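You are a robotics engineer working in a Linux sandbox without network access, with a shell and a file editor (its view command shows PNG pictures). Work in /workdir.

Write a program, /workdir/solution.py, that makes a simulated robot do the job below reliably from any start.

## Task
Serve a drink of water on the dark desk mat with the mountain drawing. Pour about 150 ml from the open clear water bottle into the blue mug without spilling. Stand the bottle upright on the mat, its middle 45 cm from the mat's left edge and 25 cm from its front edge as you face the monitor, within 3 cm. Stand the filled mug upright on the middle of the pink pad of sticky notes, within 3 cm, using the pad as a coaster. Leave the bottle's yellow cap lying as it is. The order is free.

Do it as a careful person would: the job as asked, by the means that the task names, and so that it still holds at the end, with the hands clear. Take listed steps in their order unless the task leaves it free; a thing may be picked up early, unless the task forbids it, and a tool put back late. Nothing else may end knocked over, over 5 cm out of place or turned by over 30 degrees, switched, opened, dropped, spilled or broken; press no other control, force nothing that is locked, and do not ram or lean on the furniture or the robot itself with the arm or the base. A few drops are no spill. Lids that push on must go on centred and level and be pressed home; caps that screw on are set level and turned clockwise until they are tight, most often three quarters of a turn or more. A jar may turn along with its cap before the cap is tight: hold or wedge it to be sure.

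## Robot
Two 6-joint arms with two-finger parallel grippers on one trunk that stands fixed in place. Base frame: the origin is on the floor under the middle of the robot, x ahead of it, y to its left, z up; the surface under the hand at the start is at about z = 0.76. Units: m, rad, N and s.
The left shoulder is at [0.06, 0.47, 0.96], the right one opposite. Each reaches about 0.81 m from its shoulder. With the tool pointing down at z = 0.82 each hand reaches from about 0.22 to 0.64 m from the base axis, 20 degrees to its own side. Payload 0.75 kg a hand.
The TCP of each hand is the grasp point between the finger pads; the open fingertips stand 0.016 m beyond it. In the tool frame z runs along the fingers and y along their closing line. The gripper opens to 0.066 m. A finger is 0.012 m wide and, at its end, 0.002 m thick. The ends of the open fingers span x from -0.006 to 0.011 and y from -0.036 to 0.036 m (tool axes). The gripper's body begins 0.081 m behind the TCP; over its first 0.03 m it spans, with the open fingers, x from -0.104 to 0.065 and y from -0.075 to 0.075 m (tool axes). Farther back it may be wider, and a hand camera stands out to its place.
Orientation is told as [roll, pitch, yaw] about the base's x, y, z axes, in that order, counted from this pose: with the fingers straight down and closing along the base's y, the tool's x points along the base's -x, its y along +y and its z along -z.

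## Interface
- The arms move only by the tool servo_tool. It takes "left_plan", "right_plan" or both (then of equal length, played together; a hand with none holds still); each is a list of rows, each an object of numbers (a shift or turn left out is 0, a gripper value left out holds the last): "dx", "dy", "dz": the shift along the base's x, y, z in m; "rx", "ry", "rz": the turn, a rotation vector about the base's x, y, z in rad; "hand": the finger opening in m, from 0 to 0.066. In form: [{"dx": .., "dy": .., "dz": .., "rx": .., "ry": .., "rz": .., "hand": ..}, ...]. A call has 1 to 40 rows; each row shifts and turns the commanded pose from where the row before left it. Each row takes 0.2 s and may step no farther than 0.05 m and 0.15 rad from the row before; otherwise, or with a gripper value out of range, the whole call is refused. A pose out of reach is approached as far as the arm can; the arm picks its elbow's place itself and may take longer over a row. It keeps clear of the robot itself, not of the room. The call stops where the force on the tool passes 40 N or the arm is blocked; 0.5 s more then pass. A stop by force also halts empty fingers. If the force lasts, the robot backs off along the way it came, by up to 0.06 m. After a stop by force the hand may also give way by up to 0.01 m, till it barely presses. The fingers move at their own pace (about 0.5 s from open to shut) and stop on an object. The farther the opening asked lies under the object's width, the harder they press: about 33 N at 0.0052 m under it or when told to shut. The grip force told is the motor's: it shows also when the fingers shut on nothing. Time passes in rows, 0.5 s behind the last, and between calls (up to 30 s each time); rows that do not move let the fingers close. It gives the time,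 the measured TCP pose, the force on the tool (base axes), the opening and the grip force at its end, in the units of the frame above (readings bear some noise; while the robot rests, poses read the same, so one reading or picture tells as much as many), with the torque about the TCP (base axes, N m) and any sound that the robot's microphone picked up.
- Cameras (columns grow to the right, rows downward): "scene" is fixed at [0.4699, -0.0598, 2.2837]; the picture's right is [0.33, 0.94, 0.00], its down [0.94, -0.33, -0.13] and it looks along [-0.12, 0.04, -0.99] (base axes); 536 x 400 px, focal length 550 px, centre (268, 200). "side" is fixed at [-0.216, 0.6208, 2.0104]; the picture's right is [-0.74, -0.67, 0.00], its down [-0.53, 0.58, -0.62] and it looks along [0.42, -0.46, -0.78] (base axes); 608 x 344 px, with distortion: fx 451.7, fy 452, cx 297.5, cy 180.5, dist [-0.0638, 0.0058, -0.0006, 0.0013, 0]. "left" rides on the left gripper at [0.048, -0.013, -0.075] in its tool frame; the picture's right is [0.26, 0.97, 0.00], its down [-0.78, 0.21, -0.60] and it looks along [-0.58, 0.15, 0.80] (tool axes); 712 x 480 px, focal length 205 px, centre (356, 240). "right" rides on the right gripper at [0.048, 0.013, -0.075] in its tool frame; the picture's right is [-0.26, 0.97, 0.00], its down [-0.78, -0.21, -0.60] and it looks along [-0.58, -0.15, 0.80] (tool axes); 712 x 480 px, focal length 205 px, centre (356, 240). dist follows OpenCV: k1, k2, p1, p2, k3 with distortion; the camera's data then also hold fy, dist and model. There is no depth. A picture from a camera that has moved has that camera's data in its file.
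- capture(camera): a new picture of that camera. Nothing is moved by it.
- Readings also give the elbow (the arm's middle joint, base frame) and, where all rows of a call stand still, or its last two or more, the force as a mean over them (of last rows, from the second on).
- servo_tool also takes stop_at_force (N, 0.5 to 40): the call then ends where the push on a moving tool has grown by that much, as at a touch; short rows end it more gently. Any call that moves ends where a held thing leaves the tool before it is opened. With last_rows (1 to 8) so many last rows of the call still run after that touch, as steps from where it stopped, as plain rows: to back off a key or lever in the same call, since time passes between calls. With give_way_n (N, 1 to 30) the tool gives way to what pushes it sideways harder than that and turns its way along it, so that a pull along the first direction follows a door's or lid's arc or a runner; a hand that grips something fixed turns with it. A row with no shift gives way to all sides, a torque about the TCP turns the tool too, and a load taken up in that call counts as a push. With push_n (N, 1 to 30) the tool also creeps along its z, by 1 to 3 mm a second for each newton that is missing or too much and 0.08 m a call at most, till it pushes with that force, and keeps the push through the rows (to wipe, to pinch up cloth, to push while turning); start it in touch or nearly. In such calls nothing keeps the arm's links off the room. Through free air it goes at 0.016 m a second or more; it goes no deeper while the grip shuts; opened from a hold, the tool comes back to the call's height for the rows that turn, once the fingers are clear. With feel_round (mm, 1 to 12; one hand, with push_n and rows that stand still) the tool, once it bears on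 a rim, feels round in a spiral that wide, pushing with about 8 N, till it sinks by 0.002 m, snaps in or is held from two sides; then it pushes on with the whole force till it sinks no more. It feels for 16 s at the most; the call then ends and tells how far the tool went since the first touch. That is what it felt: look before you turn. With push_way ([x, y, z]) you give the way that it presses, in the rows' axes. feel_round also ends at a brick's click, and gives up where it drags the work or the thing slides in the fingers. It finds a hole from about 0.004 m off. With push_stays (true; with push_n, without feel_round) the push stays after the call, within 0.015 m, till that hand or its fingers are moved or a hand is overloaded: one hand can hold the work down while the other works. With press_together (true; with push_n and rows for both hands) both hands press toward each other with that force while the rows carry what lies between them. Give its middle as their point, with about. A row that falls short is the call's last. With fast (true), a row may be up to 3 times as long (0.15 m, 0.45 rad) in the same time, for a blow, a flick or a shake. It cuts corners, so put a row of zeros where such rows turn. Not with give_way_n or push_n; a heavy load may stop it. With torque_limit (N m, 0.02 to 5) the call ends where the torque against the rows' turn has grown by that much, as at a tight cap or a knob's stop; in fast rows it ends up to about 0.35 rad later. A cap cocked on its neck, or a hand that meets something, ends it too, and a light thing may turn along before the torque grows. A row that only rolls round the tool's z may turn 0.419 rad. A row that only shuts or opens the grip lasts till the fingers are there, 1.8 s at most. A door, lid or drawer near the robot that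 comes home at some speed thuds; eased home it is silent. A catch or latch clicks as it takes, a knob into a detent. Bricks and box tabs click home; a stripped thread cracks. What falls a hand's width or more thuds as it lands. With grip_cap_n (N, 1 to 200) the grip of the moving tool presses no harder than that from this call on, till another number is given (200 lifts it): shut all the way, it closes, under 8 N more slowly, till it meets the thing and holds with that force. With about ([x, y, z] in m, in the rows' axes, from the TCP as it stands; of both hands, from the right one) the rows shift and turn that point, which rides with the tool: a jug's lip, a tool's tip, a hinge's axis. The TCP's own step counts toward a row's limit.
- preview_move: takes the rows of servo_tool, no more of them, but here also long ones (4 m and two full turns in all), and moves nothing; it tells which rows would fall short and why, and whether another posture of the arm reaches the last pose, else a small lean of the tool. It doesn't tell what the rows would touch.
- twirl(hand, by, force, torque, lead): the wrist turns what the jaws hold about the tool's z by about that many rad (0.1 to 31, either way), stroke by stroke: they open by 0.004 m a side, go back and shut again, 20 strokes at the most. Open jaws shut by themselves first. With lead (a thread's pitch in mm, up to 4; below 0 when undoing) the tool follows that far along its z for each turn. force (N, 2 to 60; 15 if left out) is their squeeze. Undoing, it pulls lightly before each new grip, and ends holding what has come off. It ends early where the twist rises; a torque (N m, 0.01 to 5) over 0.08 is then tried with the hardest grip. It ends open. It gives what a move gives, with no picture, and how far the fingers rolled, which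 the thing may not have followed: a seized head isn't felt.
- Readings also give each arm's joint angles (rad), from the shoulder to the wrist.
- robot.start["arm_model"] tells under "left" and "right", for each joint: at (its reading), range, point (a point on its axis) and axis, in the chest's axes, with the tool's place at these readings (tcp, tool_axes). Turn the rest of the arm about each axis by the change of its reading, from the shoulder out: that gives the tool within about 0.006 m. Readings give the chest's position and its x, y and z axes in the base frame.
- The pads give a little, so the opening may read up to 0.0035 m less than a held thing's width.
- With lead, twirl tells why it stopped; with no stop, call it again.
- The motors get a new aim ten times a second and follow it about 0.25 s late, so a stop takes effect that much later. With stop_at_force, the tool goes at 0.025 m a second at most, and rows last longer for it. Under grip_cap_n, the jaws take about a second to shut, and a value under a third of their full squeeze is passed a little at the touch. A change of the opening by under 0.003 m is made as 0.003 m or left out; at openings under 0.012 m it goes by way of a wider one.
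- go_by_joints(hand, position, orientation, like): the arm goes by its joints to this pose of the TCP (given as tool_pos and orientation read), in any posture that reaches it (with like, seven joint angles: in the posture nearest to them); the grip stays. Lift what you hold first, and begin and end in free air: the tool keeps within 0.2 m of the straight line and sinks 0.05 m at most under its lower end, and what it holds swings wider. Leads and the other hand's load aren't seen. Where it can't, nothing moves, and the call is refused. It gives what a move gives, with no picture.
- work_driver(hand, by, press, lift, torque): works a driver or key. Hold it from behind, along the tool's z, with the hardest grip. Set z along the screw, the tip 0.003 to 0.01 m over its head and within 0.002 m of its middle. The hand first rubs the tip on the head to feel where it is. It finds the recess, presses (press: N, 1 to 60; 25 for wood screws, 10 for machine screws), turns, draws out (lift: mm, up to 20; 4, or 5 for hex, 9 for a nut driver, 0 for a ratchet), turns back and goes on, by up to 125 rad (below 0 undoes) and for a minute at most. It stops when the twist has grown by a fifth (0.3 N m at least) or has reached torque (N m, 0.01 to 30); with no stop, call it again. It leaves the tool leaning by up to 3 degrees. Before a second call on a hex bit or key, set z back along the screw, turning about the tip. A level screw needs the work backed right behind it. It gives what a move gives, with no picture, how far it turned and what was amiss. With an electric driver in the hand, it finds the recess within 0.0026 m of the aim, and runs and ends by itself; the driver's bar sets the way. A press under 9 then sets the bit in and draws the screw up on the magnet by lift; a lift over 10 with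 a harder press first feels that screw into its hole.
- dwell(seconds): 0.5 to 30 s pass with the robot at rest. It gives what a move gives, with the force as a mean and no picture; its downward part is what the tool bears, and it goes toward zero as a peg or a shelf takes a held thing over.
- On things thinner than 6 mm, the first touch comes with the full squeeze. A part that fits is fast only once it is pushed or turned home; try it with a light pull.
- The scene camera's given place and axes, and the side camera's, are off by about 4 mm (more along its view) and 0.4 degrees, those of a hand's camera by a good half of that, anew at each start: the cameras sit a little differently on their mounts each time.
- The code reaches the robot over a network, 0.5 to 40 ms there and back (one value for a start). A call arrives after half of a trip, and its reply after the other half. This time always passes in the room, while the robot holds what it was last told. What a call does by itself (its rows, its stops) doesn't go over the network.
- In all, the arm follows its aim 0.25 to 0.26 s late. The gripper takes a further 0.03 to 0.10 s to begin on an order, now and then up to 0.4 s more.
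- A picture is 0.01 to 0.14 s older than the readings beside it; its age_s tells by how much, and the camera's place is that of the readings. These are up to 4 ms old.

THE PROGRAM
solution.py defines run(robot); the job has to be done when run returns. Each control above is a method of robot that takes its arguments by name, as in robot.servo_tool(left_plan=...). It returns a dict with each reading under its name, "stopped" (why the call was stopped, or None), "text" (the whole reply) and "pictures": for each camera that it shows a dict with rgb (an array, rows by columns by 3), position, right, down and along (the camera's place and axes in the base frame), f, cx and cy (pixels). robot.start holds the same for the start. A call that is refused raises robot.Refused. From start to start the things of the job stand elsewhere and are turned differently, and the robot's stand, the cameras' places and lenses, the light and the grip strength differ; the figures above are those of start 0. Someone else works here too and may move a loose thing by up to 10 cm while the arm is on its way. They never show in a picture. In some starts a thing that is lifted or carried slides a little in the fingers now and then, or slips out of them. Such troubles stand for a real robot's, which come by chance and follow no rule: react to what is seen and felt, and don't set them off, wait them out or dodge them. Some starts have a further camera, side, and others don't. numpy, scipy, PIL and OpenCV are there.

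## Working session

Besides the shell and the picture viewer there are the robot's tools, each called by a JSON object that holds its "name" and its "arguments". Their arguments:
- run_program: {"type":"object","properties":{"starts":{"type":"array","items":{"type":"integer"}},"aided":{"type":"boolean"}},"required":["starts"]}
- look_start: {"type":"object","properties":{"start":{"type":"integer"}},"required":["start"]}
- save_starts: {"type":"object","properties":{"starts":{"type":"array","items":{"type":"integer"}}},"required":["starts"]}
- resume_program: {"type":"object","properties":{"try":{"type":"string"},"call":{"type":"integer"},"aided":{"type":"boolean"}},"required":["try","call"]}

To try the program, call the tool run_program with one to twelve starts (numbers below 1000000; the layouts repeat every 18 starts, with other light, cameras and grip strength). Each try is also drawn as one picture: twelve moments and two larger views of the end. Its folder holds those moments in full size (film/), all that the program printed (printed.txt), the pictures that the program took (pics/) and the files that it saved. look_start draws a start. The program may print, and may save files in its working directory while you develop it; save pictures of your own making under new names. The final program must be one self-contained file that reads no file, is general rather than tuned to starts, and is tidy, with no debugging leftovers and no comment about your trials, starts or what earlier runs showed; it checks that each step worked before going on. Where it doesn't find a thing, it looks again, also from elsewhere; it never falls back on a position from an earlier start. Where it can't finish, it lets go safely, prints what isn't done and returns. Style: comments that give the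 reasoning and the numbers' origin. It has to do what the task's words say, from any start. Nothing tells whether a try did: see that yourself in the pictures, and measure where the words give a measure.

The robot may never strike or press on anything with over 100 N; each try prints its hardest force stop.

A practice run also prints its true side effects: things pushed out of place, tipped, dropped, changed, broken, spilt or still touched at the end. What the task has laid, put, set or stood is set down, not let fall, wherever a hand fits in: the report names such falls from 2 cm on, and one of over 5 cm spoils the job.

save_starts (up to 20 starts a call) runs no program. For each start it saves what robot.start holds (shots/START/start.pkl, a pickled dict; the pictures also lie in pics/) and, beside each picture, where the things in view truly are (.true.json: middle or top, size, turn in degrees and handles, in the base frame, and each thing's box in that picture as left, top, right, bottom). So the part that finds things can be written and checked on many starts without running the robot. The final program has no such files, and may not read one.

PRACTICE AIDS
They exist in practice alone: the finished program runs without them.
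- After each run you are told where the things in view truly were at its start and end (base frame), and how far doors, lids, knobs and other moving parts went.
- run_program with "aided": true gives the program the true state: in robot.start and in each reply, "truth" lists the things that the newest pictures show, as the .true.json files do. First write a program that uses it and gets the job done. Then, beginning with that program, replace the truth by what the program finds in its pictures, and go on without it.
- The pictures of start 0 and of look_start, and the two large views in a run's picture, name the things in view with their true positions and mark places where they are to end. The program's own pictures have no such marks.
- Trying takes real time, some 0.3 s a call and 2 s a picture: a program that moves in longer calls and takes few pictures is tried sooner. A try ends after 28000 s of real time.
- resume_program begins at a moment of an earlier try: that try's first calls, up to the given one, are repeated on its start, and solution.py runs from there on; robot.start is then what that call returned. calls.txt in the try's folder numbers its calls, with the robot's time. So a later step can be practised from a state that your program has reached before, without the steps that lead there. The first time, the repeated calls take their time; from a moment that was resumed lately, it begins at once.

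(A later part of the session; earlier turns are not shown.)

```bash
cd /workdir && sed -n 1,420p src/p1_vision.py
```

```text
"""Serve a drink of water on the desk mat.

The right hand takes the bottle from the side and pours by rolling its wrist, while the left
hand's camera watches the bottle's mouth and the water level. The mug is too wide for the
jaws, so it is carried by its wall, one finger inside.

The arms' readings are degrees and millimetres off. All places are therefore reckoned in a
map, the overhead picture of the mat, and a hand finds its true pose by matching its own
picture of the mat's drawing against that map.

Units are m and rad. A pose is a pair (TCP position, matrix whose columns are the tool axes).
"""
import copy
from contextlib import suppress
from dataclasses import dataclass, replace

import cv2
import numpy as np
from scipy.optimize import least_squares
from scipy.spatial.transform import Rotation, Slerp

# ---------------------------------------------------------------------------------------------
# The things. Sizes were measured in calibrated pictures; heights count from a thing's foot.
# ---------------------------------------------------------------------------------------------
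MAT_Z = 0.763                        # the desk at 0.76, plus 3 mm of mat
MAT_HALF = np.array([0.199, 0.449])  # half depth, half width
PAD_HALF, PAD_H = 0.038, 0.010
CAP_R, CAP_H = 0.016, 0.013
MUG_R, MUG_H = 0.039, 0.095
MUG_BORE, MUG_FLOOR = 0.0345, 0.007  # inner radius, height of the inner floor
HANDLE_OUT = 0.077                   # from the mug's axis to the outside of its handle
BOTTLE_R, BOTTLE_H = 0.032, 0.213
LABEL_LOW, LABEL_TOP = 0.0625, 0.112  # the label has a green stripe along both edges:
WHITE_LOW, WHITE_TOP = 0.0662, 0.1105  # it is white between these heights
LABEL_Z = (LABEL_LOW + LABEL_TOP) / 2
RING_R, RING_Z = 0.0148, 0.2005      # the yellow ring that the cap left on the neck
MOUTH_R = 0.012

# What the task asks for.
DRINK_ML = 150.0
BOTTLE_FROM_LEFT, BOTTLE_FROM_FRONT = 0.45, 0.25

UP = np.array([0.0, 0.0, 1.0])
deg = np.radians


def heading(angle):
    """Level unit vector(s) at this angle from the base's x."""
    angle = np.asarray(angle, float)
    return np.stack([np.cos(angle), np.sin(angle), np.zeros_like(angle)], -1)


def bearing(vector):
    return np.arctan2(vector[..., 1], vector[..., 0])


def wrap(angle):
    return (angle + np.pi) % (2 * np.pi) - np.pi


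def level_distance(a, b):
    return np.linalg.norm((np.asarray(a) - b)[..., :2], axis=-1)


def unit(vector):
    return vector / np.linalg.norm(vector, axis=-1, keepdims=True)


def turn(rotvec):
    return Rotation.from_rotvec(rotvec).as_matrix()


def turn_between(old, new):
    return Rotation.from_matrix(new @ old.T).as_rotvec()


def grid(centre, half, z, cell):
    """Points on a level rectangle; the first index runs along x, the second along y."""
    half = np.broadcast_to(half, 2)
    x, y = (c + np.arange(-h, h + cell / 2, cell) for c, h in zip(centre[:2], half))
    return np.stack(np.broadcast_arrays(x[:, None], y[None, :], z), -1)


def climb(score, start, spread, rounds=14, count=240):
    """Maximise score(rows of parameters) by the cross-entropy method, which needs no smooth
    slope and so suits scores read off pictures. Returns the best parameters and their score."""
    rng = np.random.default_rng(0)
    best = mean = np.asarray(start, float)
    cov = np.diag(np.square(spread))
    for _ in range(rounds):
        tries = np.vstack([best, rng.multivariate_normal(mean, cov, count, method="cholesky")])
        scores = score(tries)
        top = tries[np.argsort(-scores)[:count // 10]]
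        best, mean, cov = top[0], top.mean(0), 0.3 * cov + 0.7 * np.cov(top.T)
    return best, float(scores.max())


# ---------------------------------------------------------------------------------------------
# Pictures
# ---------------------------------------------------------------------------------------------
class View:
    """A picture with its camera's pose, and the colour cues drawn from it."""

    def __init__(self, picture):
        self.pos = np.array(picture["position"], float)
        axes = np.array([picture["right"], picture["down"], picture["along"]], float).T
        self.axes = Rotation.from_matrix(axes).as_matrix()
        self.f = float(picture["f"])
        self.centre = np.array([picture["cx"], picture["cy"]]) - 0.5  # in pixel indices
        self.rgb = np.asarray(picture["rgb"], np.float32)
        r, g, b = cv2.split(cv2.GaussianBlur(self.rgb, (0, 0), 0.6))
        # Cues are ratios, so that brightness drops out; the added 20 tames the grain in dark
        # parts. Each ramp runs from what the mat or the wood may show under a colour cast
        # up to what the thing itself shows.
        ramp = lambda value, low, high: np.clip((value - low) / (high - low), 0, 1)
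        self.blue = ramp((b - (r + g) / 2) / (b + 20), 0.30, 0.42)
        self.pink = ramp((np.minimum(r, b) - g) / (g + 20), 0.04, 0.12)
        self.green = ramp((g - np.maximum(r, b)) / (g + 20), 0.0, 0.20)
        self.yellow = ramp((np.minimum(r, g) - b) / (r + 20), -0.05, 0.50)
        self.warm = np.clip((r - b) / (r + b + 20) / 0.25, -1, 1)  # wood +, mat -
        self.red = np.log(r + 20)  # in red, white stands out against both the mat and the mug
        self.tones = np.log(cv2.merge([r, g, b]) + 10)

    def placed(self, pos, axes):
        other = copy.copy(self)
        other.pos, other.axes = pos, axes
        return other

    def moved(self, shift, rotation):
        return self.placed(self.pos + shift, rotation @ self.axes)

    def project(self, points):
        local = (points - self.pos) @ self.axes
        return local[..., :2] / np.maximum(local[..., 2:], 1e-4) * self.f + self.centre

    def on_level(self, pixels, z):
        """Where the rays through these pixels come down to height z."""
        flat = (pixels - self.centre) / self.f
        rays = np.concatenate([flat, np.ones_like(flat[..., :1])], -1) @ self.axes.T
        return self.pos + rays * (z - self.pos[2]) / np.minimum(rays[..., 2:], -1e-3)

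    def sees(self, points, border=2):
        pixels = self.project(points)
        size = np.array(self.rgb.shape[1::-1]) - 1
        return np.all((pixels > border) & (pixels < size - border), -1)

    def read(self, image, points):
        """The image's values where these points show; the border's value beyond it."""
        pixels = np.clip(self.project(points), -10, 5000).astype(np.float32)
        values = cv2.remap(image, pixels.reshape(len(points), -1, 2), None, cv2.INTER_LINEAR,
                           borderMode=cv2.BORDER_REPLICATE)
        return values.reshape(points.shape[:-1] + image.shape[2:])

    def excess(self, cue):
        """A measure for rows of points: how much more of the cue shows at on than at off."""
        return lambda on, off: self.read(cue, on).mean(1) - self.read(cue, off).mean(1)

    def contrast(self, on, off):
        """A measure for edges against any background: how unlike in colour the pairs of points
        are. The root makes many weak steps count for more than a few strong ones."""
        steps = self.read(self.tones, on) - self.read(self.tones, off)
        return np.sqrt(np.linalg.norm(steps, axis=-1)).mean(1)


def outline(half, inset, count):
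    """Points along a rectangle's four sides, this far inside, short of the corners."""
    hx, hy = np.broadcast_to(half, 2)
    run, zero = np.linspace(-0.9, 0.9, count), np.zeros(count)
    sides = [(run * hx, zero + s * (hy - inset)) for s in (1, -1)]
    sides += [(zero + s * (hx - inset), run * hy) for s in (1, -1)]
    return np.vstack([np.stack([x, y, zero], -1) for x, y in sides])


def laid_out(points, tries, z):
    """Flat points shifted and turned by each row (x, y, yaw) of tries."""
    x, y, yaw = tries.T[:, :, None]
    return np.stack(np.broadcast_arrays(x + points[:, 0] * np.cos(yaw) - points[:, 1] * np.sin(yaw),
                                        y + points[:, 0] * np.sin(yaw) + points[:, 1] * np.cos(yaw),
                                        z), -1)


def find_mat(view):
    """Find the rectangle of the mat's size that is dark blue inside and has wood along its
    edges; edges that are hidden just do not count. The mat's known size also tells the camera's
    true height. Returns the mat's middle and yaw and the error of that height, or None."""
    cell = 0.004
    points = grid((0.4, 0.0), (0.5, 1.0), MAT_Z, cell)
    warm = view.read(view.warm, points) * view.sees(points)
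    size = lambda grow: tuple(int(n) | 1 for n in (2 * (MAT_HALF + grow) / cell)[::-1])
    total = lambda grow: cv2.boxFilter(warm, -1, size(grow), normalize=False,
                                       borderType=cv2.BORDER_CONSTANT)
    rough = total(0.012) - 2 * total(0.0) + 0.9 * total(-0.012)
    start = points[np.unravel_index(rough.argmax(), rough.shape)]

    def score(tries):
        z = MAT_Z - tries[:, 3:]  # a higher camera sees what a lower mat would show
        inner, outer = (laid_out(outline(MAT_HALF, s, 60), tries[:, :3], z) for s in (0.002, -0.002))
        step = view.read(view.red, outer) - view.read(view.red, inner)
        woody = view.read(view.warm, outer) > view.read(view.warm, inner) + 0.3
        return np.mean(step * woody * view.sees(outer), 1) - 0.005 * (tries[:, 3] / 0.02) ** 2

    best, quality = climb(score, (*start[:2], 0, 0), (0.008, 0.008, 0.015, 0.015), 20, 400)
    return (np.array([best[0], best[1], MAT_Z]), best[2], best[3]) if quality > 0.15 else None


class MatMap:
    """The overhead picture of the mat, laid flat, against which hand pictures are matched."""
    CELL = 0.002  # about one overhead pixel
    HALF = 12     # patches are 5 cm wide, which takes in a tree or two waves

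    def __init__(self, view, middle):
        self.points = grid(middle, MAT_HALF, MAT_Z, self.CELL)
        self.image = self.flatten(view)
        seen, n = view.sees(self.points), self.HALF
        rows, columns = (range(n, size - n, 10) for size in self.image.shape)
        self.patches = [(i, j) for i in rows for j in columns
                        if seen[i - n:i + n + 1, j - n:j + n + 1].all()
                        and self.image[i - n:i + n + 1, j - n:j + n + 1].std() > 10]

    def flatten(self, view):
        return cv2.GaussianBlur(view.read(view.rgb, self.points)[..., 1], (0, 0), 0.8)

    def correlate(self, view, reach):
        """Middles of the patches in view, and how well each fits when slid up to reach cells."""
        flat = np.pad(self.flatten(view), reach, mode="edge")
        n, middles, fits = self.HALF, [], []
        for i, j in self.patches:
            ray = self.points[i, j] - view.pos
            smear = ray @ ray / abs(ray[2]) / view.f  # a pixel's length on the mat
            if smear < 0.012 and view.sees(self.points[i, j], 6):
                middles.append(self.points[i, j])
                fits.append(cv2.matchTemplate(
                    flat[i - n:i + n + 1 + 2 * reach, j - n:j + n + 1 + 2 * reach],
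                    self.image[i - n:i + n + 1, j - n:j + n + 1], cv2.TM_CCOEFF_NORMED))
        return np.array(middles), np.nan_to_num(np.array(fits))

    def rough_turn(self, view, span):
        """The turn of the camera, within span degrees, that makes the most patches fit. All
        patches vote together because the waves and trees look alike one by one."""
        reach = 36
        middles, fits = self.correlate(view, reach)
        if len(middles) == 0:
            return np.zeros(3)
        fits = np.array([cv2.dilate(np.clip(fit, 0, 1) ** 3, np.ones((5, 5))) for fit in fits])
        steps = deg(np.arange(-span, span + 1.0))
        turns = np.stack(np.meshgrid(steps, steps, steps), -1).reshape(-1, 3)
        rays = (middles - view.pos) @ turn(turns)
        landed = view.pos + rays * (MAT_Z - view.pos[2]) / np.minimum(rays[..., 2:], -1e-3)
        slid = np.clip(np.round((landed - middles)[..., :2] / self.CELL) + reach, 0, 2 * reach)
        slid = slid.astype(int)
        return turns[fits[np.arange(len(middles)), slid[..., 0], slid[..., 1]].sum(1).argmax()]

    def matches(self, view, reach):
        """Map points, the pixels where they show, and 2 x 2 weights from the sharpness of each
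        match: a patch with one straight line says nothing about sliding along it."""
        points, found, weights = [], [], []
        for middle, fit in zip(*self.correlate(view, reach)):
            i, j = np.unravel_index(fit.argmax(), fit.shape)
            if fit[i, j] < 0.75 or not (0 < i < 2 * reach and 0 < j < 2 * reach):
                continue
            n = fit[i - 1:i + 2, j - 1:j + 2].astype(float)
            slope = np.array([n[2, 1] - n[0, 1], n[1, 2] - n[1, 0]]) / 2
            mixed = (n[2, 2] + n[0, 0] - n[0, 2] - n[2, 0]) / 4
            bend = -np.array([[n[2, 1] + n[0, 1] - 2 * n[1, 1], mixed],
                              [mixed, n[1, 2] + n[1, 0] - 2 * n[1, 1]]])
            sharp, ways = np.linalg.eigh(bend)
            sharp = np.maximum(sharp, 1e-3)
            slide = np.array([i, j]) - reach + np.clip(ways @ (ways.T @ slope / sharp), -1, 1)
            points.append(middle)
            found.append(middle + np.r_[slide * self.CELL, 0])
            weights.append((ways * np.sqrt(sharp / 0.1)).T)
        return np.array(points), view.project(np.reshape(found, (-1, 3))), np.array(weights)

    def locate(self, view, span):
        """The view with its camera's true pose, or None if too little of the drawing shows."""
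        change = np.r_[0, 0, 0, self.rough_turn(view, span)]
        for reach in (8, 5, 3, 3):
            points, pixels, weights = self.matches(view.moved(change[:3], turn(change[3:])), reach)
            if len(points) < 20:
                return None

            def misfit(x):
                # Matches are good to 0.7 mm; the last terms keep a poor view from running off.
                off = (view.moved(x[:3], turn(x[3:])).on_level(pixels, MAT_Z) - points)[:, :2]
                return np.r_[np.einsum("nij,nj->ni", weights, off).ravel() / 0.0007,
                             x[:3] / 0.02, x[3:] / 0.1]

            result = least_squares(misfit, change, loss="cauchy", x_scale=0.01)
            change = result.x
        agreeing = np.sum(np.linalg.norm(result.fun[:-6].reshape(-1, 2), axis=1) < 2)
        return view.moved(change[:3], turn(change[3:])) if agreeing >= 20 else None


# ---------------------------------------------------------------------------------------------
# Finding the things. Each finder searches a rectangle (centre, half sizes) in any view and
# returns a foot point with a quality, for the caller to judge.
# ---------------------------------------------------------------------------------------------
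CELL = 0.002


def ring_mean(image, inner, outer):
    """At each cell of a flat image, its mean between these radii around that cell."""
    n = int(outer / CELL) + 1
    radius = np.hypot(*np.mgrid[-n:n + 1, -n:n + 1]) * CELL
    kernel = np.clip(np.minimum(radius - inner, outer - radius) / CELL + 0.5, 0, 1)
    return cv2.filter2D(image, -1, (kernel / kernel.sum()).astype(np.float32),
                        borderType=cv2.BORDER_REPLICATE)


def flat_cue(view, cue, centre, half, height):
    """A cue laid flat at this height over the mat, 6 cm beyond the rectangle all round."""
    points = grid(centre, np.asarray(half) + 0.06, MAT_Z + height, CELL)
    return view.read(cue, points) * view.sees(points).astype(np.float32)


def peak(score, centre, half):
    """The best place within the rectangle of a score made from flat cues."""
    points = grid(centre, np.asarray(half) + 0.06, MAT_Z, CELL)
    score = np.where(np.all(np.abs(points - centre)[..., :2] <= half, -1), score, -np.inf)
    return points[np.unravel_index(score.argmax(), score.shape)], float(score.max())


def find_pad(view, centre, half):
    """The quality is the share of the pad's border that shows; with the mug on it, corners do."""
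    pink = flat_cue(view, view.pink, centre, half, PAD_H)
    start, _ = peak(ring_mean(pink, -1, PAD_HALF * 1.3), centre, half)
    inside = grid((0, 0), PAD_HALF - 0.004, 0, 0.0068).reshape(-1, 3)

    def score(tries):
        share = lambda points: view.read(view.pink, laid_out(points, tries, MAT_Z + PAD_H)).mean(1)
        border = share(outline(PAD_HALF, 0.002, 14)) - share(outline(PAD_HALF, -0.003, 14))
        return (border + share(inside)) / 2

    best, quality = max((climb(score, (start[0], start[1], yaw), (0.01, 0.01, 0.3))
                         for yaw in deg([0, 30, 60])), key=lambda fit: fit[1])
    return np.array([best[0], best[1], MAT_Z]), quality


def find_cap(view, centre, half):
    """A full yellow disc, unlike the ring on the bottle's neck."""
    yellow = flat_cue(view, view.yellow, centre, half, CAP_H)
    return peak(ring_mean(yellow, -1, CAP_R * 0.75) - ring_mean(yellow, 0.022, 0.028), centre, half)


def find_bottle(view, centre, half):
    """The bottle is clear, so look for its yellow ring, at the height that it has when upright."""
    yellow = flat_cue(view, view.yellow, centre, half, RING_Z)
    inside = ring_mean(yellow, -1, 0.008)
    outside = ring_mean(yellow, RING_R + 0.005, RING_R + 0.009)
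    ring = ring_mean(yellow, RING_R - 0.002, RING_R + 0.002)
    return peak(ring - (np.maximum(inside, outside) + outside) / 2, centre, half)


def find_mug(view, centre, half, base):
    """A white rim of the right size, with blue nearby; base is the height that it stands on."""
    red = flat_cue(view, view.red, centre, half, base + MUG_H)
    blue = flat_cue(view, view.blue, centre, half, base + MUG_H)
    rim = ring_mean(red, MUG_R - 0.004, MUG_R - 0.001) - ring_mean(red, MUG_R + 0.002, MUG_R + 0.005)
    # Seen from straight above, the handle's 3 % of the surround is all the blue there is.
    near_blue = np.clip(ring_mean(blue, MUG_R, MUG_R + 0.025) / 0.03, 0, 1)
    # The inside is white, which tells the mug from the pad, as bright and of much the same size.
    coloured = blue + flat_cue(view, view.pink, centre, half, base + MUG_H) ** 2
    foot, quality = peak(rim * near_blue - ring_mean(coloured, -1, MUG_R - 0.01), centre, half)
    return foot + base * UP, quality


def fit_rim(view, foot):
    """Refine the mug's foot from the outer edge of its white rim. The quality is the share of
    the rim that fits to 0.8 mm."""
    top = foot + MUG_H * UP
    ways = heading(np.linspace(0, 2 * np.pi, 120, endpoint=False))
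    for span in (0.006, 0.003, 0.002):
        radii = MUG_R + np.linspace(-span, span, 41)
        points = top + ways[:, None] * radii[:, None]
        drop = -np.gradient(cv2.blur(np.exp(view.read(view.red, points)), (5, 1)), axis=1)
        edge = points[np.arange(len(ways)), drop.argmax(1), :2]
        result = least_squares(lambda xy: level_distance(edge, xy) - MUG_R, top[:2],
                               loss="cauchy", f_scale=0.0003, x_scale=0.001, gtol=None)
        top[:2] = result.x
    return top - MUG_H * UP, float(np.mean(np.abs(result.fun) < 0.0008))


def find_handle(view, foot):
    """The bearing of the mug's handle. Parts that would show against the mug's own body say
    nothing, so a handle hidden behind it wins by all other bearings showing no blue."""
    angles = deg(np.arange(0, 360, 3))
    arc = deg(np.linspace(-65, 65, 15))  # the handle is a half loop, from 25 to 85 mm high
    out, height = MUG_R + 0.032 * np.cos(arc), 0.055 + 0.027 * np.sin(arc)
    points = foot + heading(angles)[:, None] * out[:, None] + height[:, None] * UP
    pixels = view.project(points)
    off_axis = np.min([level_distance(view.on_level(pixels, foot[2] + z), foot)
                       for z in np.linspace(0, MUG_H, 20)], 0)
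    telling = (off_axis > MUG_R + 0.003) & view.sees(points)
    votes = np.sum((view.read(view.blue, points) - 0.3) * telling, 1)
    return angles[np.argmax(sum(np.roll(votes, k) for k in range(-2, 3)))]


# ---------------------------------------------------------------------------------------------
# Close looks with the hands' cameras. A thing's pose is here a pair (foot, axis).
# ---------------------------------------------------------------------------------------------
def mount_error(views):
    """How far a hand's camera sits from its told place. The views, placed in the tool frame,
    show the open fingers, whose outline is known; 2 mm matter when the bottle has 1.5 to spare."""
    edges = np.array([[(-0.0027, 0.0331, 0.0075), (-0.0200, 0.0378, -0.0395)],   # along the pad
                      [(0.0105, 0.0377, 0.0085), (0.0161, 0.0520, -0.0215)]])    # along the back
    points = np.vstack([np.linspace(*edge, 30) for edge in edges])
    across = np.repeat([(0, -0.0005, 0), (0.0004, 0.0003, 0)], 30, axis=0)
    points, across = (np.vstack([part, part * [1, -1, 1]]) for part in (points, across))

    def score(shifts):
        at = points - shifts[:, None]
        contrast = np.mean([view.contrast(at + across, at - across) for view in views], 0)
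        return contrast - 0.004 * np.sum((shifts / 0.002) ** 2, 1)

    return climb(score, np.zeros(3), np.full(3, 0.002))[0]


def on_thing(view, thing, angle, radius, height):
    """Points in cylinder coordinates about a thing's axis; angle 0 faces the camera."""
    foot, axis = thing
```

```bash
cd /workdir && sed -n 420,529p src/p1_vision.py
```

```text
    foot, axis = thing
    side = unit(np.cross(axis, view.pos - foot))
    angle, radius, height = (v.reshape(-1, 1) for v in np.broadcast_arrays(angle, radius, height))
    return foot + radius * (np.cos(angle) * np.cross(side, axis) + np.sin(angle) * side) + height * axis


def fit_marks(measure, thing, on, off, shift, tilt=0.0, pivot_height=0.0):
    """Shift and tilt a thing, by about the given amounts, until its points on and off give the
    highest measure. Returns its pose and that measure."""
    foot, axis = thing
    pivot = foot + pivot_height * axis
    hinges = np.linalg.svd(axis[None])[2][1:]
    spread = np.array([shift, shift, shift, tilt, tilt]) + 1e-6

    def score(tries):
        turned = turn(tries[:, 3:] @ hinges).transpose(0, 2, 1)
        placed = (pivot + tries[:, None, :3] + (points - pivot) @ turned for points in (on, off))
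        return measure(*placed) - 0.002 * np.sum((tries / spread) ** 2, 1)

    best, quality = climb(score, np.zeros(5), spread, 16, 400)
    rotation = turn(best[3:] @ hinges)
    return (pivot + best[:3] + rotation @ (foot - pivot), rotation @ axis), quality


def flank_angle(view, thing, radius):
    """How far round from the camera a thing's wall turns out of sight."""
    distance = np.linalg.norm(np.cross(view.pos - thing[0], thing[1]))
    return np.arccos(min(radius / distance, 0.9))


def fit_label(view, bottle, shift):
    """Shift the bottle to where its label shows. The green stripes catch it and give the
    quality; the stripes' edges and the label's flanks then settle it."""
    def marks(step):
        flank = flank_angle(view, bottle, BOTTLE_R)
        edges = [[LABEL_LOW + step], [WHITE_LOW - step], [WHITE_TOP + step / 2]]
        upward = np.linspace(LABEL_LOW + 0.001, 0.076, 16)  # the fingers cover the flanks above
        return np.vstack([
            on_thing(view, bottle, np.linspace(-0.85, 0.85, 24) * flank, BOTTLE_R, edges),
            on_thing(view, bottle, [[-flank], [flank]], BOTTLE_R - step, upward)])

    def stripes(on, off):
        return view.excess(view.green)(on[:, :72], off[:, :72])

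    for step, share in ((0.0017, 1.0), (0.0012, 0.5), (0.0006, 0.2)):
        bottle, _ = fit_marks(lambda on, off: stripes(on, off) + view.contrast(on, off),
                              bottle, marks(step), marks(-step), shift * share)
    return bottle, float(stripes(marks(0.0017)[None], marks(-0.0017)[None])[0])


def fit_ring(view, bottle, shift, tilt):
    """Shift the bottle, or swing it about its label, to where its yellow ring shows."""
    around = np.linspace(0, 2 * np.pi, 40, endpoint=False)
    on = on_thing(view, bottle, around, RING_R, RING_Z)
    off = on_thing(view, bottle, around, RING_R + np.array([[-0.005], [0.004]]), RING_Z)
    return fit_marks(view.excess(view.yellow), bottle, on, off, shift, tilt, LABEL_Z)


def fit_bottle(view, bottle, shift):
    """The bottle's pose from the right hand, or None. The label gives the place, but is too
    short to tell the tilt; the ring, 11 cm higher, does that. The last start of the search is
    for a bottle that has slid down in the fingers."""
    foot, axis = bottle
    bottle, quality = max((fit_label(view, (foot - slid * axis, axis), share * shift)
                           for slid, share in ((0, 0.5), (0, 1), (0.015, 0.5))),
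                          key=lambda fit: fit[1])
    for tilt in (0.08, 0.02):
        swung, ring_quality = fit_ring(view, bottle, 0.0, tilt)
        if ring_quality > 0.04:
            bottle, quality = fit_label(view, swung, 0.002)
    return bottle if quality > 0.1 else None


def fit_held_mug(view, mug):
    """The pose of the mug in the fingers, from its white rim and its blue outline, or None."""
    def marks(step):
        flank, radius = flank_angle(view, mug, MUG_R), MUG_R - step
        return np.vstack([
            on_thing(view, mug, np.linspace(0, 2 * np.pi, 80, endpoint=False), radius, MUG_H),
            on_thing(view, mug, [[-flank], [flank]], radius, np.linspace(0.005, 0.085, 20)),
            on_thing(view, mug, np.linspace(-flank, flank, 20), radius, step + 0.001)])

    def measure(on, off):
        return (view.excess(view.red)(on[:, :80], off[:, :80])
                + view.excess(view.blue)(on[:, 80:], off[:, 80:]))

    for step, shift, tilt in ((0.003, 0.004, 0.08), (0.0016, 0.002, 0.04), (0.0008, 0.001, 0.02)):
        mug, quality = fit_marks(measure, mug, marks(step), marks(-step), shift, tilt, 0.07)
    return mug if quality > 0.35 else None


def water_in_mug(view, foot):
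    """Millilitres in the mug, or None while no water line shows. Water tints the white wall
    behind it blue-green by about 7 %, so the far wall is unrolled and searched for a level
    step in tint. The median around the wall ignores the stream and the bottle's mouth."""
    cell, band = 0.0005, 10
    heights = np.arange(MUG_FLOOR - 0.004, MUG_H, cell)
    ways = heading(bearing(foot - view.pos) + deg(np.arange(-70, 71, 2)))
    wall = foot + ways * MUG_BORE + heights[:, None, None] * UP
    in_sight = level_distance(view.on_level(view.project(wall), foot[2] + MUG_H), foot) < MUG_BORE - 0.001
    in_sight |= heights[:, None] > MUG_H - 0.01
    r, g, b = cv2.split(cv2.blur(view.read(view.rgb, wall), (3, 1)) + 5)
    total = np.cumsum(np.log((g + b) / 2 / r), 0)
    steps = (2 * total[band:-band] - total[:-2 * band] - total[2 * band:]) / band
    steps = np.array([np.median(row[seen]) if seen.sum() > 15 else 0.0
                      for row, seen in zip(steps, in_sight[:-2 * band])])
    best = steps.argmax()
    depth = heights[best + band] + cell / 2 - MUG_FLOOR
    # Grain and shading make steps of up to 1.4 %; the line makes 2.8 % or more.
    return np.pi * MUG_BORE ** 2 * depth * 1e6 if steps[best] > 0.021 else None
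```

```bash
cd /workdir && cat src/p2_plan.py
```

```text
# ---------------------------------------------------------------------------------------------
# The arms' geometry, as robot.start["arm_model"] tells it. A stance is a pose written as
# (x, y, z, azimuth, pitch, roll): the fingers point along the azimuth, down by the pitch, and
# the hand is rolled to the left about that level line. All functions take stacks of them.
# ---------------------------------------------------------------------------------------------
SHOULDER = {"left": np.array([0.06, 0.47, 0.96]), "right": np.array([0.06, -0.47, 0.96])}
UPPER_ARM, FOREARM, WRIST_TO_TCP = np.hypot(0.3, 0.06), 0.3, 0.1997
TOOL_DOWN = np.diag([-1.0, 1.0, -1.0])                       # tool axes at orientation zero
TOOL_AHEAD = np.array([[0, 0, 1.0], [0, 1, 0], [-1, 0, 0]])  # and with the fingers along x
WIDE_OPEN = 0.066

# The wrist bends down for grips from above and up for grips from the side. Straight, it would
# have to spin round, so the two postures are changed between only at the resting place.
BENT_DOWN, BENT_UP = 1, -1


def about(axis, angle):
    """Rotation matrices about the base's x (0), y (1) or z (2)."""
    angle = np.asarray(angle, float)
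    matrix, i, j = np.zeros(angle.shape + (3, 3)), (axis + 1) % 3, (axis + 2) % 3
    matrix[..., axis, axis] = 1
    matrix[..., i, i] = matrix[..., j, j] = np.cos(angle)
    matrix[..., j, i], matrix[..., i, j] = np.sin(angle), -np.sin(angle)
    return matrix


def stance_of(pos, azimuth, pitch, roll=0.0):
    return np.stack(np.broadcast_arrays(*np.moveaxis(np.asarray(pos), -1, 0), azimuth, pitch, roll), -1)


def pose_of(stance):
    azimuth, pitch, roll = np.moveaxis(stance[..., 3:], -1, 0)
    return stance[..., :3], about(2, azimuth) @ about(0, -roll) @ about(1, pitch) @ TOOL_AHEAD


def shifted(stance, shift):
    shift = np.asarray(shift)
    return stance + np.concatenate([shift, np.zeros_like(shift)], -1)


def joints_of(hand, wrist, pos, axes):
    """Waist, rise of the upper arm, bend of the elbow, and the wrist's roll, bend and roll."""
    reach = pos - WRIST_TO_TCP * axes[..., 2] - SHOULDER[hand]
    length = np.linalg.norm(reach, axis=-1)
    corner = lambda near, far: np.arccos(np.clip(
        (near ** 2 + length ** 2 - far ** 2) / (2 * near * length), -1, 1))
    rise = np.arcsin(reach[..., 2] / length) + corner(UPPER_ARM, FOREARM)
    bend = corner(UPPER_ARM, FOREARM) + corner(FOREARM, UPPER_ARM)
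    rest = about(1, rise - bend) @ about(2, -bearing(reach)) @ axes @ TOOL_AHEAD.T
    return np.stack([bearing(reach), rise, bend,
                     np.arctan2(wrist * rest[..., 1, 0], -wrist * rest[..., 2, 0]),
                     wrist * np.arccos(np.clip(rest[..., 0, 0], -1, 1)),
                     np.arctan2(wrist * rest[..., 0, 1], wrist * rest[..., 0, 2])], -1)


def elbow_of(hand, joints):
    return SHOULDER[hand] + UPPER_ARM * (about(2, joints[..., 0]) @ about(1, -joints[..., 1]))[..., 0]


def pose_from_joints(hand, joints):
    waist, rise, bend, first_roll, wrist_bend, last_roll = np.moveaxis(joints, -1, 0)
    forearm = about(2, waist) @ about(1, bend - rise)
    axes = forearm @ about(0, first_roll) @ about(1, wrist_bend) @ about(0, last_roll) @ TOOL_AHEAD
    return elbow_of(hand, joints) + FOREARM * forearm[..., 0] + WRIST_TO_TCP * axes[..., 2], axes


def joint_margin(joints):
    """Radians left to the nearest end of a joint's range. A nearly straight elbow or wrist
    counts as an end, since small moves of the tool swing these joints widely there."""
    low = np.array([-3.05, 0.16, 0.45, -3.05, -1.83, -3.05])
    high = np.array([3.05, 3.18, 2.90, 3.05, 2.20, 3.05])
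    return np.minimum(np.minimum(joints - low, high - joints).min(-1), np.abs(joints[..., 4]) - 0.15)


def hand_balls(opening):
    """Balls (x, y, z, radius) in the tool frame that cover the fingers, the rail they run on,
    the cameras on both sides and the wrist."""
    finger = np.array([(0.003, 0.002, 0.010, 0.008), (0.002, 0.008, -0.010, 0.014),
                       (0.0, 0.013, -0.035, 0.021), (0.0, 0.008, -0.058, 0.027)])
    rail = [(x, y, -0.083, 0.017) for x in (-0.025, 0.025) for y in (0.02, 0.06)]
    half = np.vstack([finger + [0, opening / 2, 0, 0], rail, (-0.085, 0.007, -0.106, 0.023)])
    middle = [(0.046, 0, -0.085, 0.022), (-0.08, 0, -0.12, 0.028), (0, 0, -0.125, 0.045),
              (0, 0, -0.165, 0.038), (0, 0, -WRIST_TO_TCP, 0.038)]
    return np.vstack([half, half * [1, -1, 1, 1], middle])


def placed_balls(balls, pos, axes):
    centres = pos[..., None, :] + balls[:, :3] @ np.swapaxes(axes, -1, -2)
    return np.concatenate([centres, np.broadcast_to(balls[:, 3:], centres.shape[:-1] + (1,))], -1)


def arm_balls(hand, joints, opening):
    """The hand's balls and the forearm's, in the base frame."""
    balls = placed_balls(hand_balls(opening), *pose_from_joints(hand, joints))
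    elbow = np.concatenate([elbow_of(hand, joints), np.full(joints.shape[:-1] + (1,), 0.045)], -1)
    share = np.array([0.15, 0.3, 0.5, 0.75])[:, None]
    return np.concatenate([balls, balls[..., -1:, :] * (1 - share) + elbow[..., None, :] * share], -2)


def gap_between(balls, others):
    """The least gap between each stack of balls and one list of others."""
    a, b = balls[..., :3], others[:, :3]
    squares = np.sum(a * a, -1)[..., None] + np.sum(b * b, -1) - 2 * a @ b.T
    return (np.sqrt(np.abs(squares)) - balls[..., 3:] - others[:, 3]).min((-1, -2))


# ---------------------------------------------------------------------------------------------
# Grips, and the room that the desk leaves for them
# ---------------------------------------------------------------------------------------------
MUG_OPENING = 0.030  # leaves 13 mm on both sides of the mug's wall
CARRY_HEIGHT = 0.03  # clears the cap and the pad, and a thing that slips has not far to fall
PLACED = 0.02  # of the task's 3 cm; the rest is for the error of measuring it
NEEDED, AMPLE = 0.012, 0.035  # least room for a move that the camera has checked; plenty of room


@dataclass
class Grip:
    """How a thing sits in a hand: its foot, its axis and its balls, in the tool frame."""
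    name: str
    foot: np.ndarray
    axis: np.ndarray
    balls: np.ndarray

    @classmethod
    def seen(cls, name, thing, pose):
        foot, axis = pose[1].T @ (thing[0] - pose[0]), pose[1].T @ thing[1]
        profile = {"bottle": [(0.02, 0.033), (0.055, 0.033), (0.09, 0.033), (0.125, 0.033),
                              (0.15, 0.030), (0.175, 0.021), (0.2, 0.016)],
                   "mug": [(0.025, 0.043), (0.07, 0.043)]}[name]
        return cls(name, foot, axis, np.array([(*(foot + h * axis), r) for h, r in profile]))

    @classmethod
    def planned(cls, name, foot, pitch):
        """For a hand at the origin and azimuth zero, with the thing upright on this foot."""
        return cls.seen(name, (np.array(foot), UP), pose_of(stance_of(np.zeros(3), 0.0, pitch)))

    def thing(self, pose):
        return pose[0] + pose[1] @ self.foot, pose[1] @ self.axis

    def stance(self, foot, azimuth, tilt=0.0):
        """The stance that has the thing's foot here, upright or tilted to the left."""
        x, y, z = TOOL_AHEAD @ self.axis
        angles = stance_of(np.zeros(3), azimuth, np.arctan2(-x, z), tilt - np.arcsin(y))
        return shifted(angles, foot - pose_of(angles)[1] @ self.foot)


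# The bottle is held at its label, above its weight, with its axis just inside the pads; the
# 15 degrees keep the wrist off the robot's platform. The mug's wall is pinched 17 mm under the
# rim, with the mug to either side; leaning the hand gives more reach where that is needed.
GRIP_HEIGHT = 0.09
BOTTLE_GRIP = Grip.planned("bottle", (-0.005, 0.0008, -GRIP_HEIGHT), deg(15))
OFF_BOTTLE = 0.07  # this far up from the grip, and then back, the fingers are clear of it
MUG_GRIPS = [Grip.planned("mug", (0, side * (MUG_R + MUG_BORE) / 2, -0.078), deg(pitch))
             for pitch in (90, 76, 62) for side in (1, -1)]


@dataclass
class Desk:
    """Where everything stands: foot points in the map, and the bearing of the mug's handle."""
    middle: np.ndarray
    goal: np.ndarray
    pad: np.ndarray = None
    cap: np.ndarray = None
    bottle: np.ndarray = None
    mug: np.ndarray = None
    handle: float = 0.0

    def footing(self, place):
        """The point on the mat or on the pad where a mug at this place stands."""
        on_pad = self.pad is not None and level_distance(place, self.pad) < PAD_HALF
        return np.r_[place[:2], MAT_Z + PAD_H * on_pad]

    def handle_post(self, mug, handle):
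        return mug + (HANDLE_OUT - 0.018) * heading(handle)

    def gap(self, balls, skip=()):
        """The least gap between each stack of balls and the things not named in skip."""
        posts = [("mug", self.mug, MUG_R, MUG_H), ("pad", self.pad, 1.3 * PAD_HALF, PAD_H),
                 ("handle", self.handle_post(self.mug, self.handle), 0.018, 0.088),
                 ("bottle", self.bottle, BOTTLE_R, 0.165), ("bottle", self.bottle, 0.018, BOTTLE_H),
                 ("cap", self.cap, CAP_R, CAP_H), ("mat", self.middle, 9.0, 0.0)]
        # The furniture is fixed to the mat's place: the shelf with all that is on it, the
        # monitor, and the charger on the mat's far right. Last comes the robot's own platform.
        x, y, _ = self.middle
        boxes = [((x + 0.165, -9, 0), (9, 9, 1.01)), ((x + 0.25, -9, 0), (9, 9, 9)),
                 ((x + 0.105, y - 0.415, 0), (9, y - 0.205, 0.815)), ((-9, -0.62, 0), (0.18, 0.62, 0.833))]
        centres = balls[..., :3]
        beyond = [np.stack([level_distance(centres, foot) - radius, centres[..., 2] - foot[2] - height], -1)
                  for name, foot, radius, height in posts if name not in skip and foot is not None]
        beyond += [np.maximum(np.array(low) - centres, centres - high) for low, high in boxes]
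        distances = [np.linalg.norm(np.maximum(part, 0), axis=-1) + np.minimum(part.max(-1), 0)
                     for part in beyond]
        return (np.min(distances, 0) - balls[..., 3]).min(-1)

    def room(self, hand, wrist, stances, opening, grip=None, skip=(), others=None):
        """The least gap of the arm and what it holds at each stance. A tenth of the joints'
        margin counts as a gap too, so that NEEDED also covers the readings' error of 6 degrees."""
        pos, axes = pose_of(stances)
        joints = joints_of(hand, wrist, pos, axes)
        balls = arm_balls(hand, joints, opening)
        if grip is not None:
            skip += ("mug", "handle") if grip.name == "mug" else ("bottle",)
        gaps = [joint_margin(joints) / 10, self.gap(balls, skip)]
        if grip is not None:
            load = placed_balls(grip.balls, pos, axes)
            gaps.append(self.gap(load, skip + ("mat", "pad")))
            balls = np.concatenate([balls, load], -2)
        if others is not None:
            gaps.append(gap_between(balls, others))
        return np.min(gaps, 0)

    def free_spots(self, skip):
        """Places on the bare mat with 3 cm to spare around a mug, clear of the bottle's goal."""
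        spots = grid(self.middle - [0.02, 0, 0], (0.12, 0.36), MAT_Z, 0.04).reshape(-1, 3)
        balls = np.c_[spots, np.full(len(spots), MUG_R)][:, None]
        return spots[(self.gap(balls, skip + ("mat",)) > 0.03) & (level_distance(spots, self.goal) > 0.11)]


# ---------------------------------------------------------------------------------------------
# Plans. Each tries a fan of azimuths and takes the one with the most room, up to AMPLE; small
# costs, counted in m of room, then decide among equals. None means that there is no way.
# ---------------------------------------------------------------------------------------------
def best_of(room, cost):
    """The index and merit of the best choice, or None if none has the room that is needed."""
    merit = np.where(room >= NEEDED, np.minimum(room, AMPLE) - cost, -np.inf)
    index = np.unravel_index(merit.argmax(), merit.shape)
    return (index, merit[index]) if np.isfinite(merit[index]) else None


def fan(hand, place, widest, step):
    """Azimuths around the line from the shoulder to this place, and how far off it they are."""
    off = deg(np.arange(-widest, widest + 1, step))
    return bearing(place - SHOULDER[hand]) + off, np.abs(off)


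def bottle_approach(grip, foot, azimuth, back):
    """The stance this far short of the grip. Beyond 7 cm it rises, for a better view of the mat."""
    back = np.asarray(back)[..., None]
    return shifted(grip.stance(foot, azimuth), np.maximum(back - 0.07, 0) * 0.7 * UP - back * heading(azimuth))


def plan_bottle_azimuth(desk, foot, grip=BOTTLE_GRIP):
    """From where the right hand can reach in to, and back out from, the bottle standing here."""
    azimuths, off = fan("right", foot, 70, 5)
    way_in = bottle_approach(grip, foot, azimuths[:, None], [0, 0.035, 0.07, 0.105, 0.14])
    way_out = bottle_approach(grip, foot + OFF_BOTTLE * UP, azimuths[:, None], [0, OFF_BOTTLE])
    stances = np.concatenate([way_in, way_out], 1)
    room = desk.room("right", BENT_UP, stances, WIDE_OPEN, skip=("bottle",)).min(1)
    body = placed_balls(grip.balls, *pose_of(grip.stance(foot + CARRY_HEIGHT * UP, 0.0)))
    best = best_of(np.minimum(room, desk.gap(body, ("bottle", "mat", "pad", "cap"))), 0.005 * off)
    return best and azimuths[best[0]]


# The way of the bottle's lip as it tilts: degrees, distance short of the mug's axis, height over
# the mug's foot. It is the lowest way that keeps the hand and the bottle 15 mm off the mug and
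# 25 mm off the mat, and from 55 degrees on, before a full bottle runs, it is over the opening.
LIP_WAY = np.array([(0, 0.135, 0.240), (20, 0.095, 0.235), (40, 0.048, 0.205), (55, 0.018, 0.170),
                    (62, 0.013, 0.150), (68, 0.012, 0.135), (76, 0.012, 0.126), (84, 0.012, 0.121),
                    (92, 0.011, 0.117), (110, 0.010, 0.117)])
FIRST_TILT, LAST_TILT = deg(58), deg(102)


def pouring_stance(grip, mug, azimuth, tilt):
    short, height = (np.interp(tilt, deg(LIP_WAY[:, 0]), LIP_WAY[:, k])[..., None] for k in (1, 2))
    left, sin, cos = heading(azimuth + np.pi / 2), np.sin(tilt)[..., None], np.cos(tilt)[..., None]
    lip = mug + height * UP - short * left
    foot = lip - BOTTLE_H * (cos * UP + sin * left) - MOUTH_R * (cos * left - sin * UP)
    return grip.stance(foot, azimuth, tilt)


def watching_stance(mug, side, distance):
    """The left hand with its camera on this side of the mug, 50 degrees above the rim: it sees
    the far wall down to the floor, and the bottle's mouth between the fingers."""
    camera = mug + MUG_H * UP + distance * (np.cos(deg(50)) * heading(side) + np.sin(deg(50)) * UP)
    angles = stance_of(np.zeros(3), side - np.pi, deg(60))
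    return shifted(angles, camera - pose_of(angles)[1] @ [0.048, -0.013, -0.075])


def plan_pour(desk):
    """The right hand's azimuth, the left hand's stance, and their merit."""
    if plan_bottle_azimuth(desk, desk.bottle) is None or plan_bottle_azimuth(desk, desk.goal) is None:
        return None
    azimuths, off = fan("right", desk.mug, 70, 5)
    stances = pouring_stance(BOTTLE_GRIP, desk.mug, azimuths[:, None], np.linspace(0, LAST_TILT, 12))
    room = desk.room("right", BENT_UP, stances, 0.06, BOTTLE_GRIP, skip=("mug", "cap")).min(1)
    while (pour := best_of(room, 0.005 * off)) is not None:
        way = pose_of(stances[pour[0]])
        swept = np.concatenate([arm_balls("right", joints_of("right", BENT_UP, *way), 0.06),
                                placed_balls(BOTTLE_GRIP.balls, *way)], 1).reshape(-1, 4)
        aside, distance = deg(np.arange(-60, 26, 5)), np.array([0.18, 0.20, 0.22])[:, None]
        watches = watching_stance(desk.mug, azimuths[pour[0]] + np.pi / 2 + aside, distance[..., None])
        watch = best_of(desk.room("left", BENT_DOWN, watches, WIDE_OPEN, others=swept),
                        0.004 * np.abs(aside + deg(25)) + 0.3 * (distance - 0.18))
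        if watch is not None:
            return azimuths[pour[0]], watches[watch[0]], min(pour[1], watch[1])
        room[pour[0]] = 0
    return None


def mug_room(desk, hand, grip, foot):
    """Azimuths at which this hand could hold the mug standing here, and the room at each."""
    azimuths, off = fan(hand, foot, 150, 15)
    stances = grip.stance(foot + np.array([0, 0.09])[:, None] * UP, azimuths[:, None])
    room = desk.room(hand, BENT_DOWN, stances, MUG_OPENING, skip=("mug", "handle")).min(1)
    body = placed_balls(grip.balls, *pose_of(grip.stance(foot + CARRY_HEIGHT * UP, 0.0)))
    return azimuths, off, np.minimum(room, desk.gap(body, ("mug", "handle", "mat", "pad", "cap")))


def handle_room(desk, foot, handles):
    balls = np.concatenate([desk.handle_post(foot + 0.055 * UP, handles),
                            np.full(handles.shape + (1,), 0.02)], -1)
    return desk.gap(balls[..., None, :], ("mug", "handle"))


@dataclass
class Carry:
    hand: str
    grip: Grip
    taking: float   # the azimuths at which the mug is taken
    setting: float  # and set down
    target: np.ndarray
    handle: float   # as it will point at the target
    merit: float


def plan_carry(desk, target):
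    """The best hand, grip and azimuth for taking the mug to the target."""
    plans = []
    for hand in SHOULDER:
        for grip in MUG_GRIPS:
            taking, taking_off, taking_room = mug_room(desk, hand, grip, desk.mug)
            setting, setting_off, setting_room = mug_room(desk, hand, grip, target)
            # The outer finger must pass the handle by.
            stances = grip.stance(desk.mug, taking)
            taking_room[np.abs(wrap(bearing(stances[:, :3] - desk.mug) - desk.handle)) < deg(55)] = 0
            twist = setting - taking[:, None]
            room = np.minimum(np.minimum(taking_room[:, None], setting_room),
                              handle_room(desk, target, desk.handle + twist))
            lean = np.pi / 2 - stances[0, 4]
            best = best_of(room, 0.004 * np.abs(twist) + 0.002 * (taking_off[:, None] + setting_off) + 0.03 * lean)
            if best is not None:
                (i, j), merit = best
                plans.append(Carry(hand, grip, taking[i], setting[j], target, desk.handle + twist[i, j], merit))
    return max(plans, key=lambda plan: plan.merit, default=None)


def pad_target(desk, handle):
    """On the pad, 5 mm to the side away from the handle, so that the mug as a whole is centred."""
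    return desk.pad + PAD_H * UP - 0.005 * heading(handle)


def plan_mug_to_pad(desk):
    """The carry to the pad or, where neither hand reaches both places, to a spot between."""
    direct = plan_carry(desk, desk.footing(desk.pad))
    if direct is not None:
        return direct
    best, best_merit = None, -np.inf
    for spot in relay_spots(desk):
        first = plan_carry(desk, spot)
        second = first and plan_carry(replace(desk, mug=spot, handle=first.handle), desk.footing(desk.pad))
        if second and min(first.merit, second.merit) > best_merit:
            best, best_merit = first, min(first.merit, second.merit)
    return best


def relay_spots(desk):
    """Free spots, from the one nearest to where both hands work well outward."""
    spots = desk.free_spots(("mug", "handle"))
    return spots[np.argsort(level_distance(spots, (0.33, 0.03, 0)))][:16]


def plan_before_pour(desk):
    """The carry that should come before the pour, or None to pour where the mug stands. Filling
    it on the pad is best, as no water is carried then. Next comes filling it where it is, and
    last at a spot between, which takes two carries."""
    def merit_at(mug, handle):
        then = replace(desk, mug=mug, handle=handle)
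        pour = plan_pour(then)
        if pour is None:
            return -np.inf
        if level_distance(mug, desk.pad) < PLACED:
            return pour[2]
        onward = plan_carry(replace(then, bottle=desk.goal), desk.footing(desk.pad))
        return min(pour[2], onward.merit if onward else -0.05) - 0.006

    best, best_merit = None, merit_at(desk.mug, desk.handle)
    for target, cost in [(desk.footing(desk.pad), 0.0)] + [(spot, 0.008) for spot in relay_spots(desk)]:
        if cost and best_merit > 0.008:
            break
        carry = plan_carry(desk, target) if level_distance(target, desk.mug) > PLACED else None
        merit = min(carry.merit, merit_at(target, carry.handle)) - cost if carry else -np.inf
        if merit > best_merit:
            best, best_merit = carry, merit
    return best


def plan_route(room_at, start, end, spread):
    """Stances along a short way from start to end that keeps AMPLE room where it can, bent at
    two places by about spread; None if it is tighter than NEEDED and than its own ends."""
    share = np.linspace(0, 3, 31)
    blend = np.maximum(1 - np.abs(share[:, None] - np.arange(4)), 0)
    straight = start + (end - start) * np.linspace(0, 1, 4)[:, None]
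    ways = lambda bends: blend @ (straight + np.pad(bends.reshape(-1, 2, 6), ((0, 0), (1, 1), (0, 0))))

    def score(bends):
        stances = ways(bends)
        steps = np.linalg.norm(np.diff(stances, axis=1) * [1, 1, 1, 0.1, 0.1, 0.1], axis=-1)
        lack = np.maximum(AMPLE - room_at(stances), 0) / AMPLE
        return -steps.sum(1) - np.sum(steps * (lack[:, 1:] ** 2 + lack[:, :-1] ** 2), 1) * 5 - 2 * lack.max(1) ** 2

    way = ways(np.zeros(12))[0]
    for scale in (1, 2):
        room = room_at(way)
        if room.min() >= min(AMPLE if scale == 1 else NEEDED, room[0], room[-1]) - 0.002:
            return way
        way = ways(climb(score, np.zeros(12), np.tile(spread, 2) * scale + 1e-6, 7, 100)[0])[0]
    room = room_at(way)
    return way if room.min() >= min(NEEDED, room[0], room[-1]) - 0.002 else None
```

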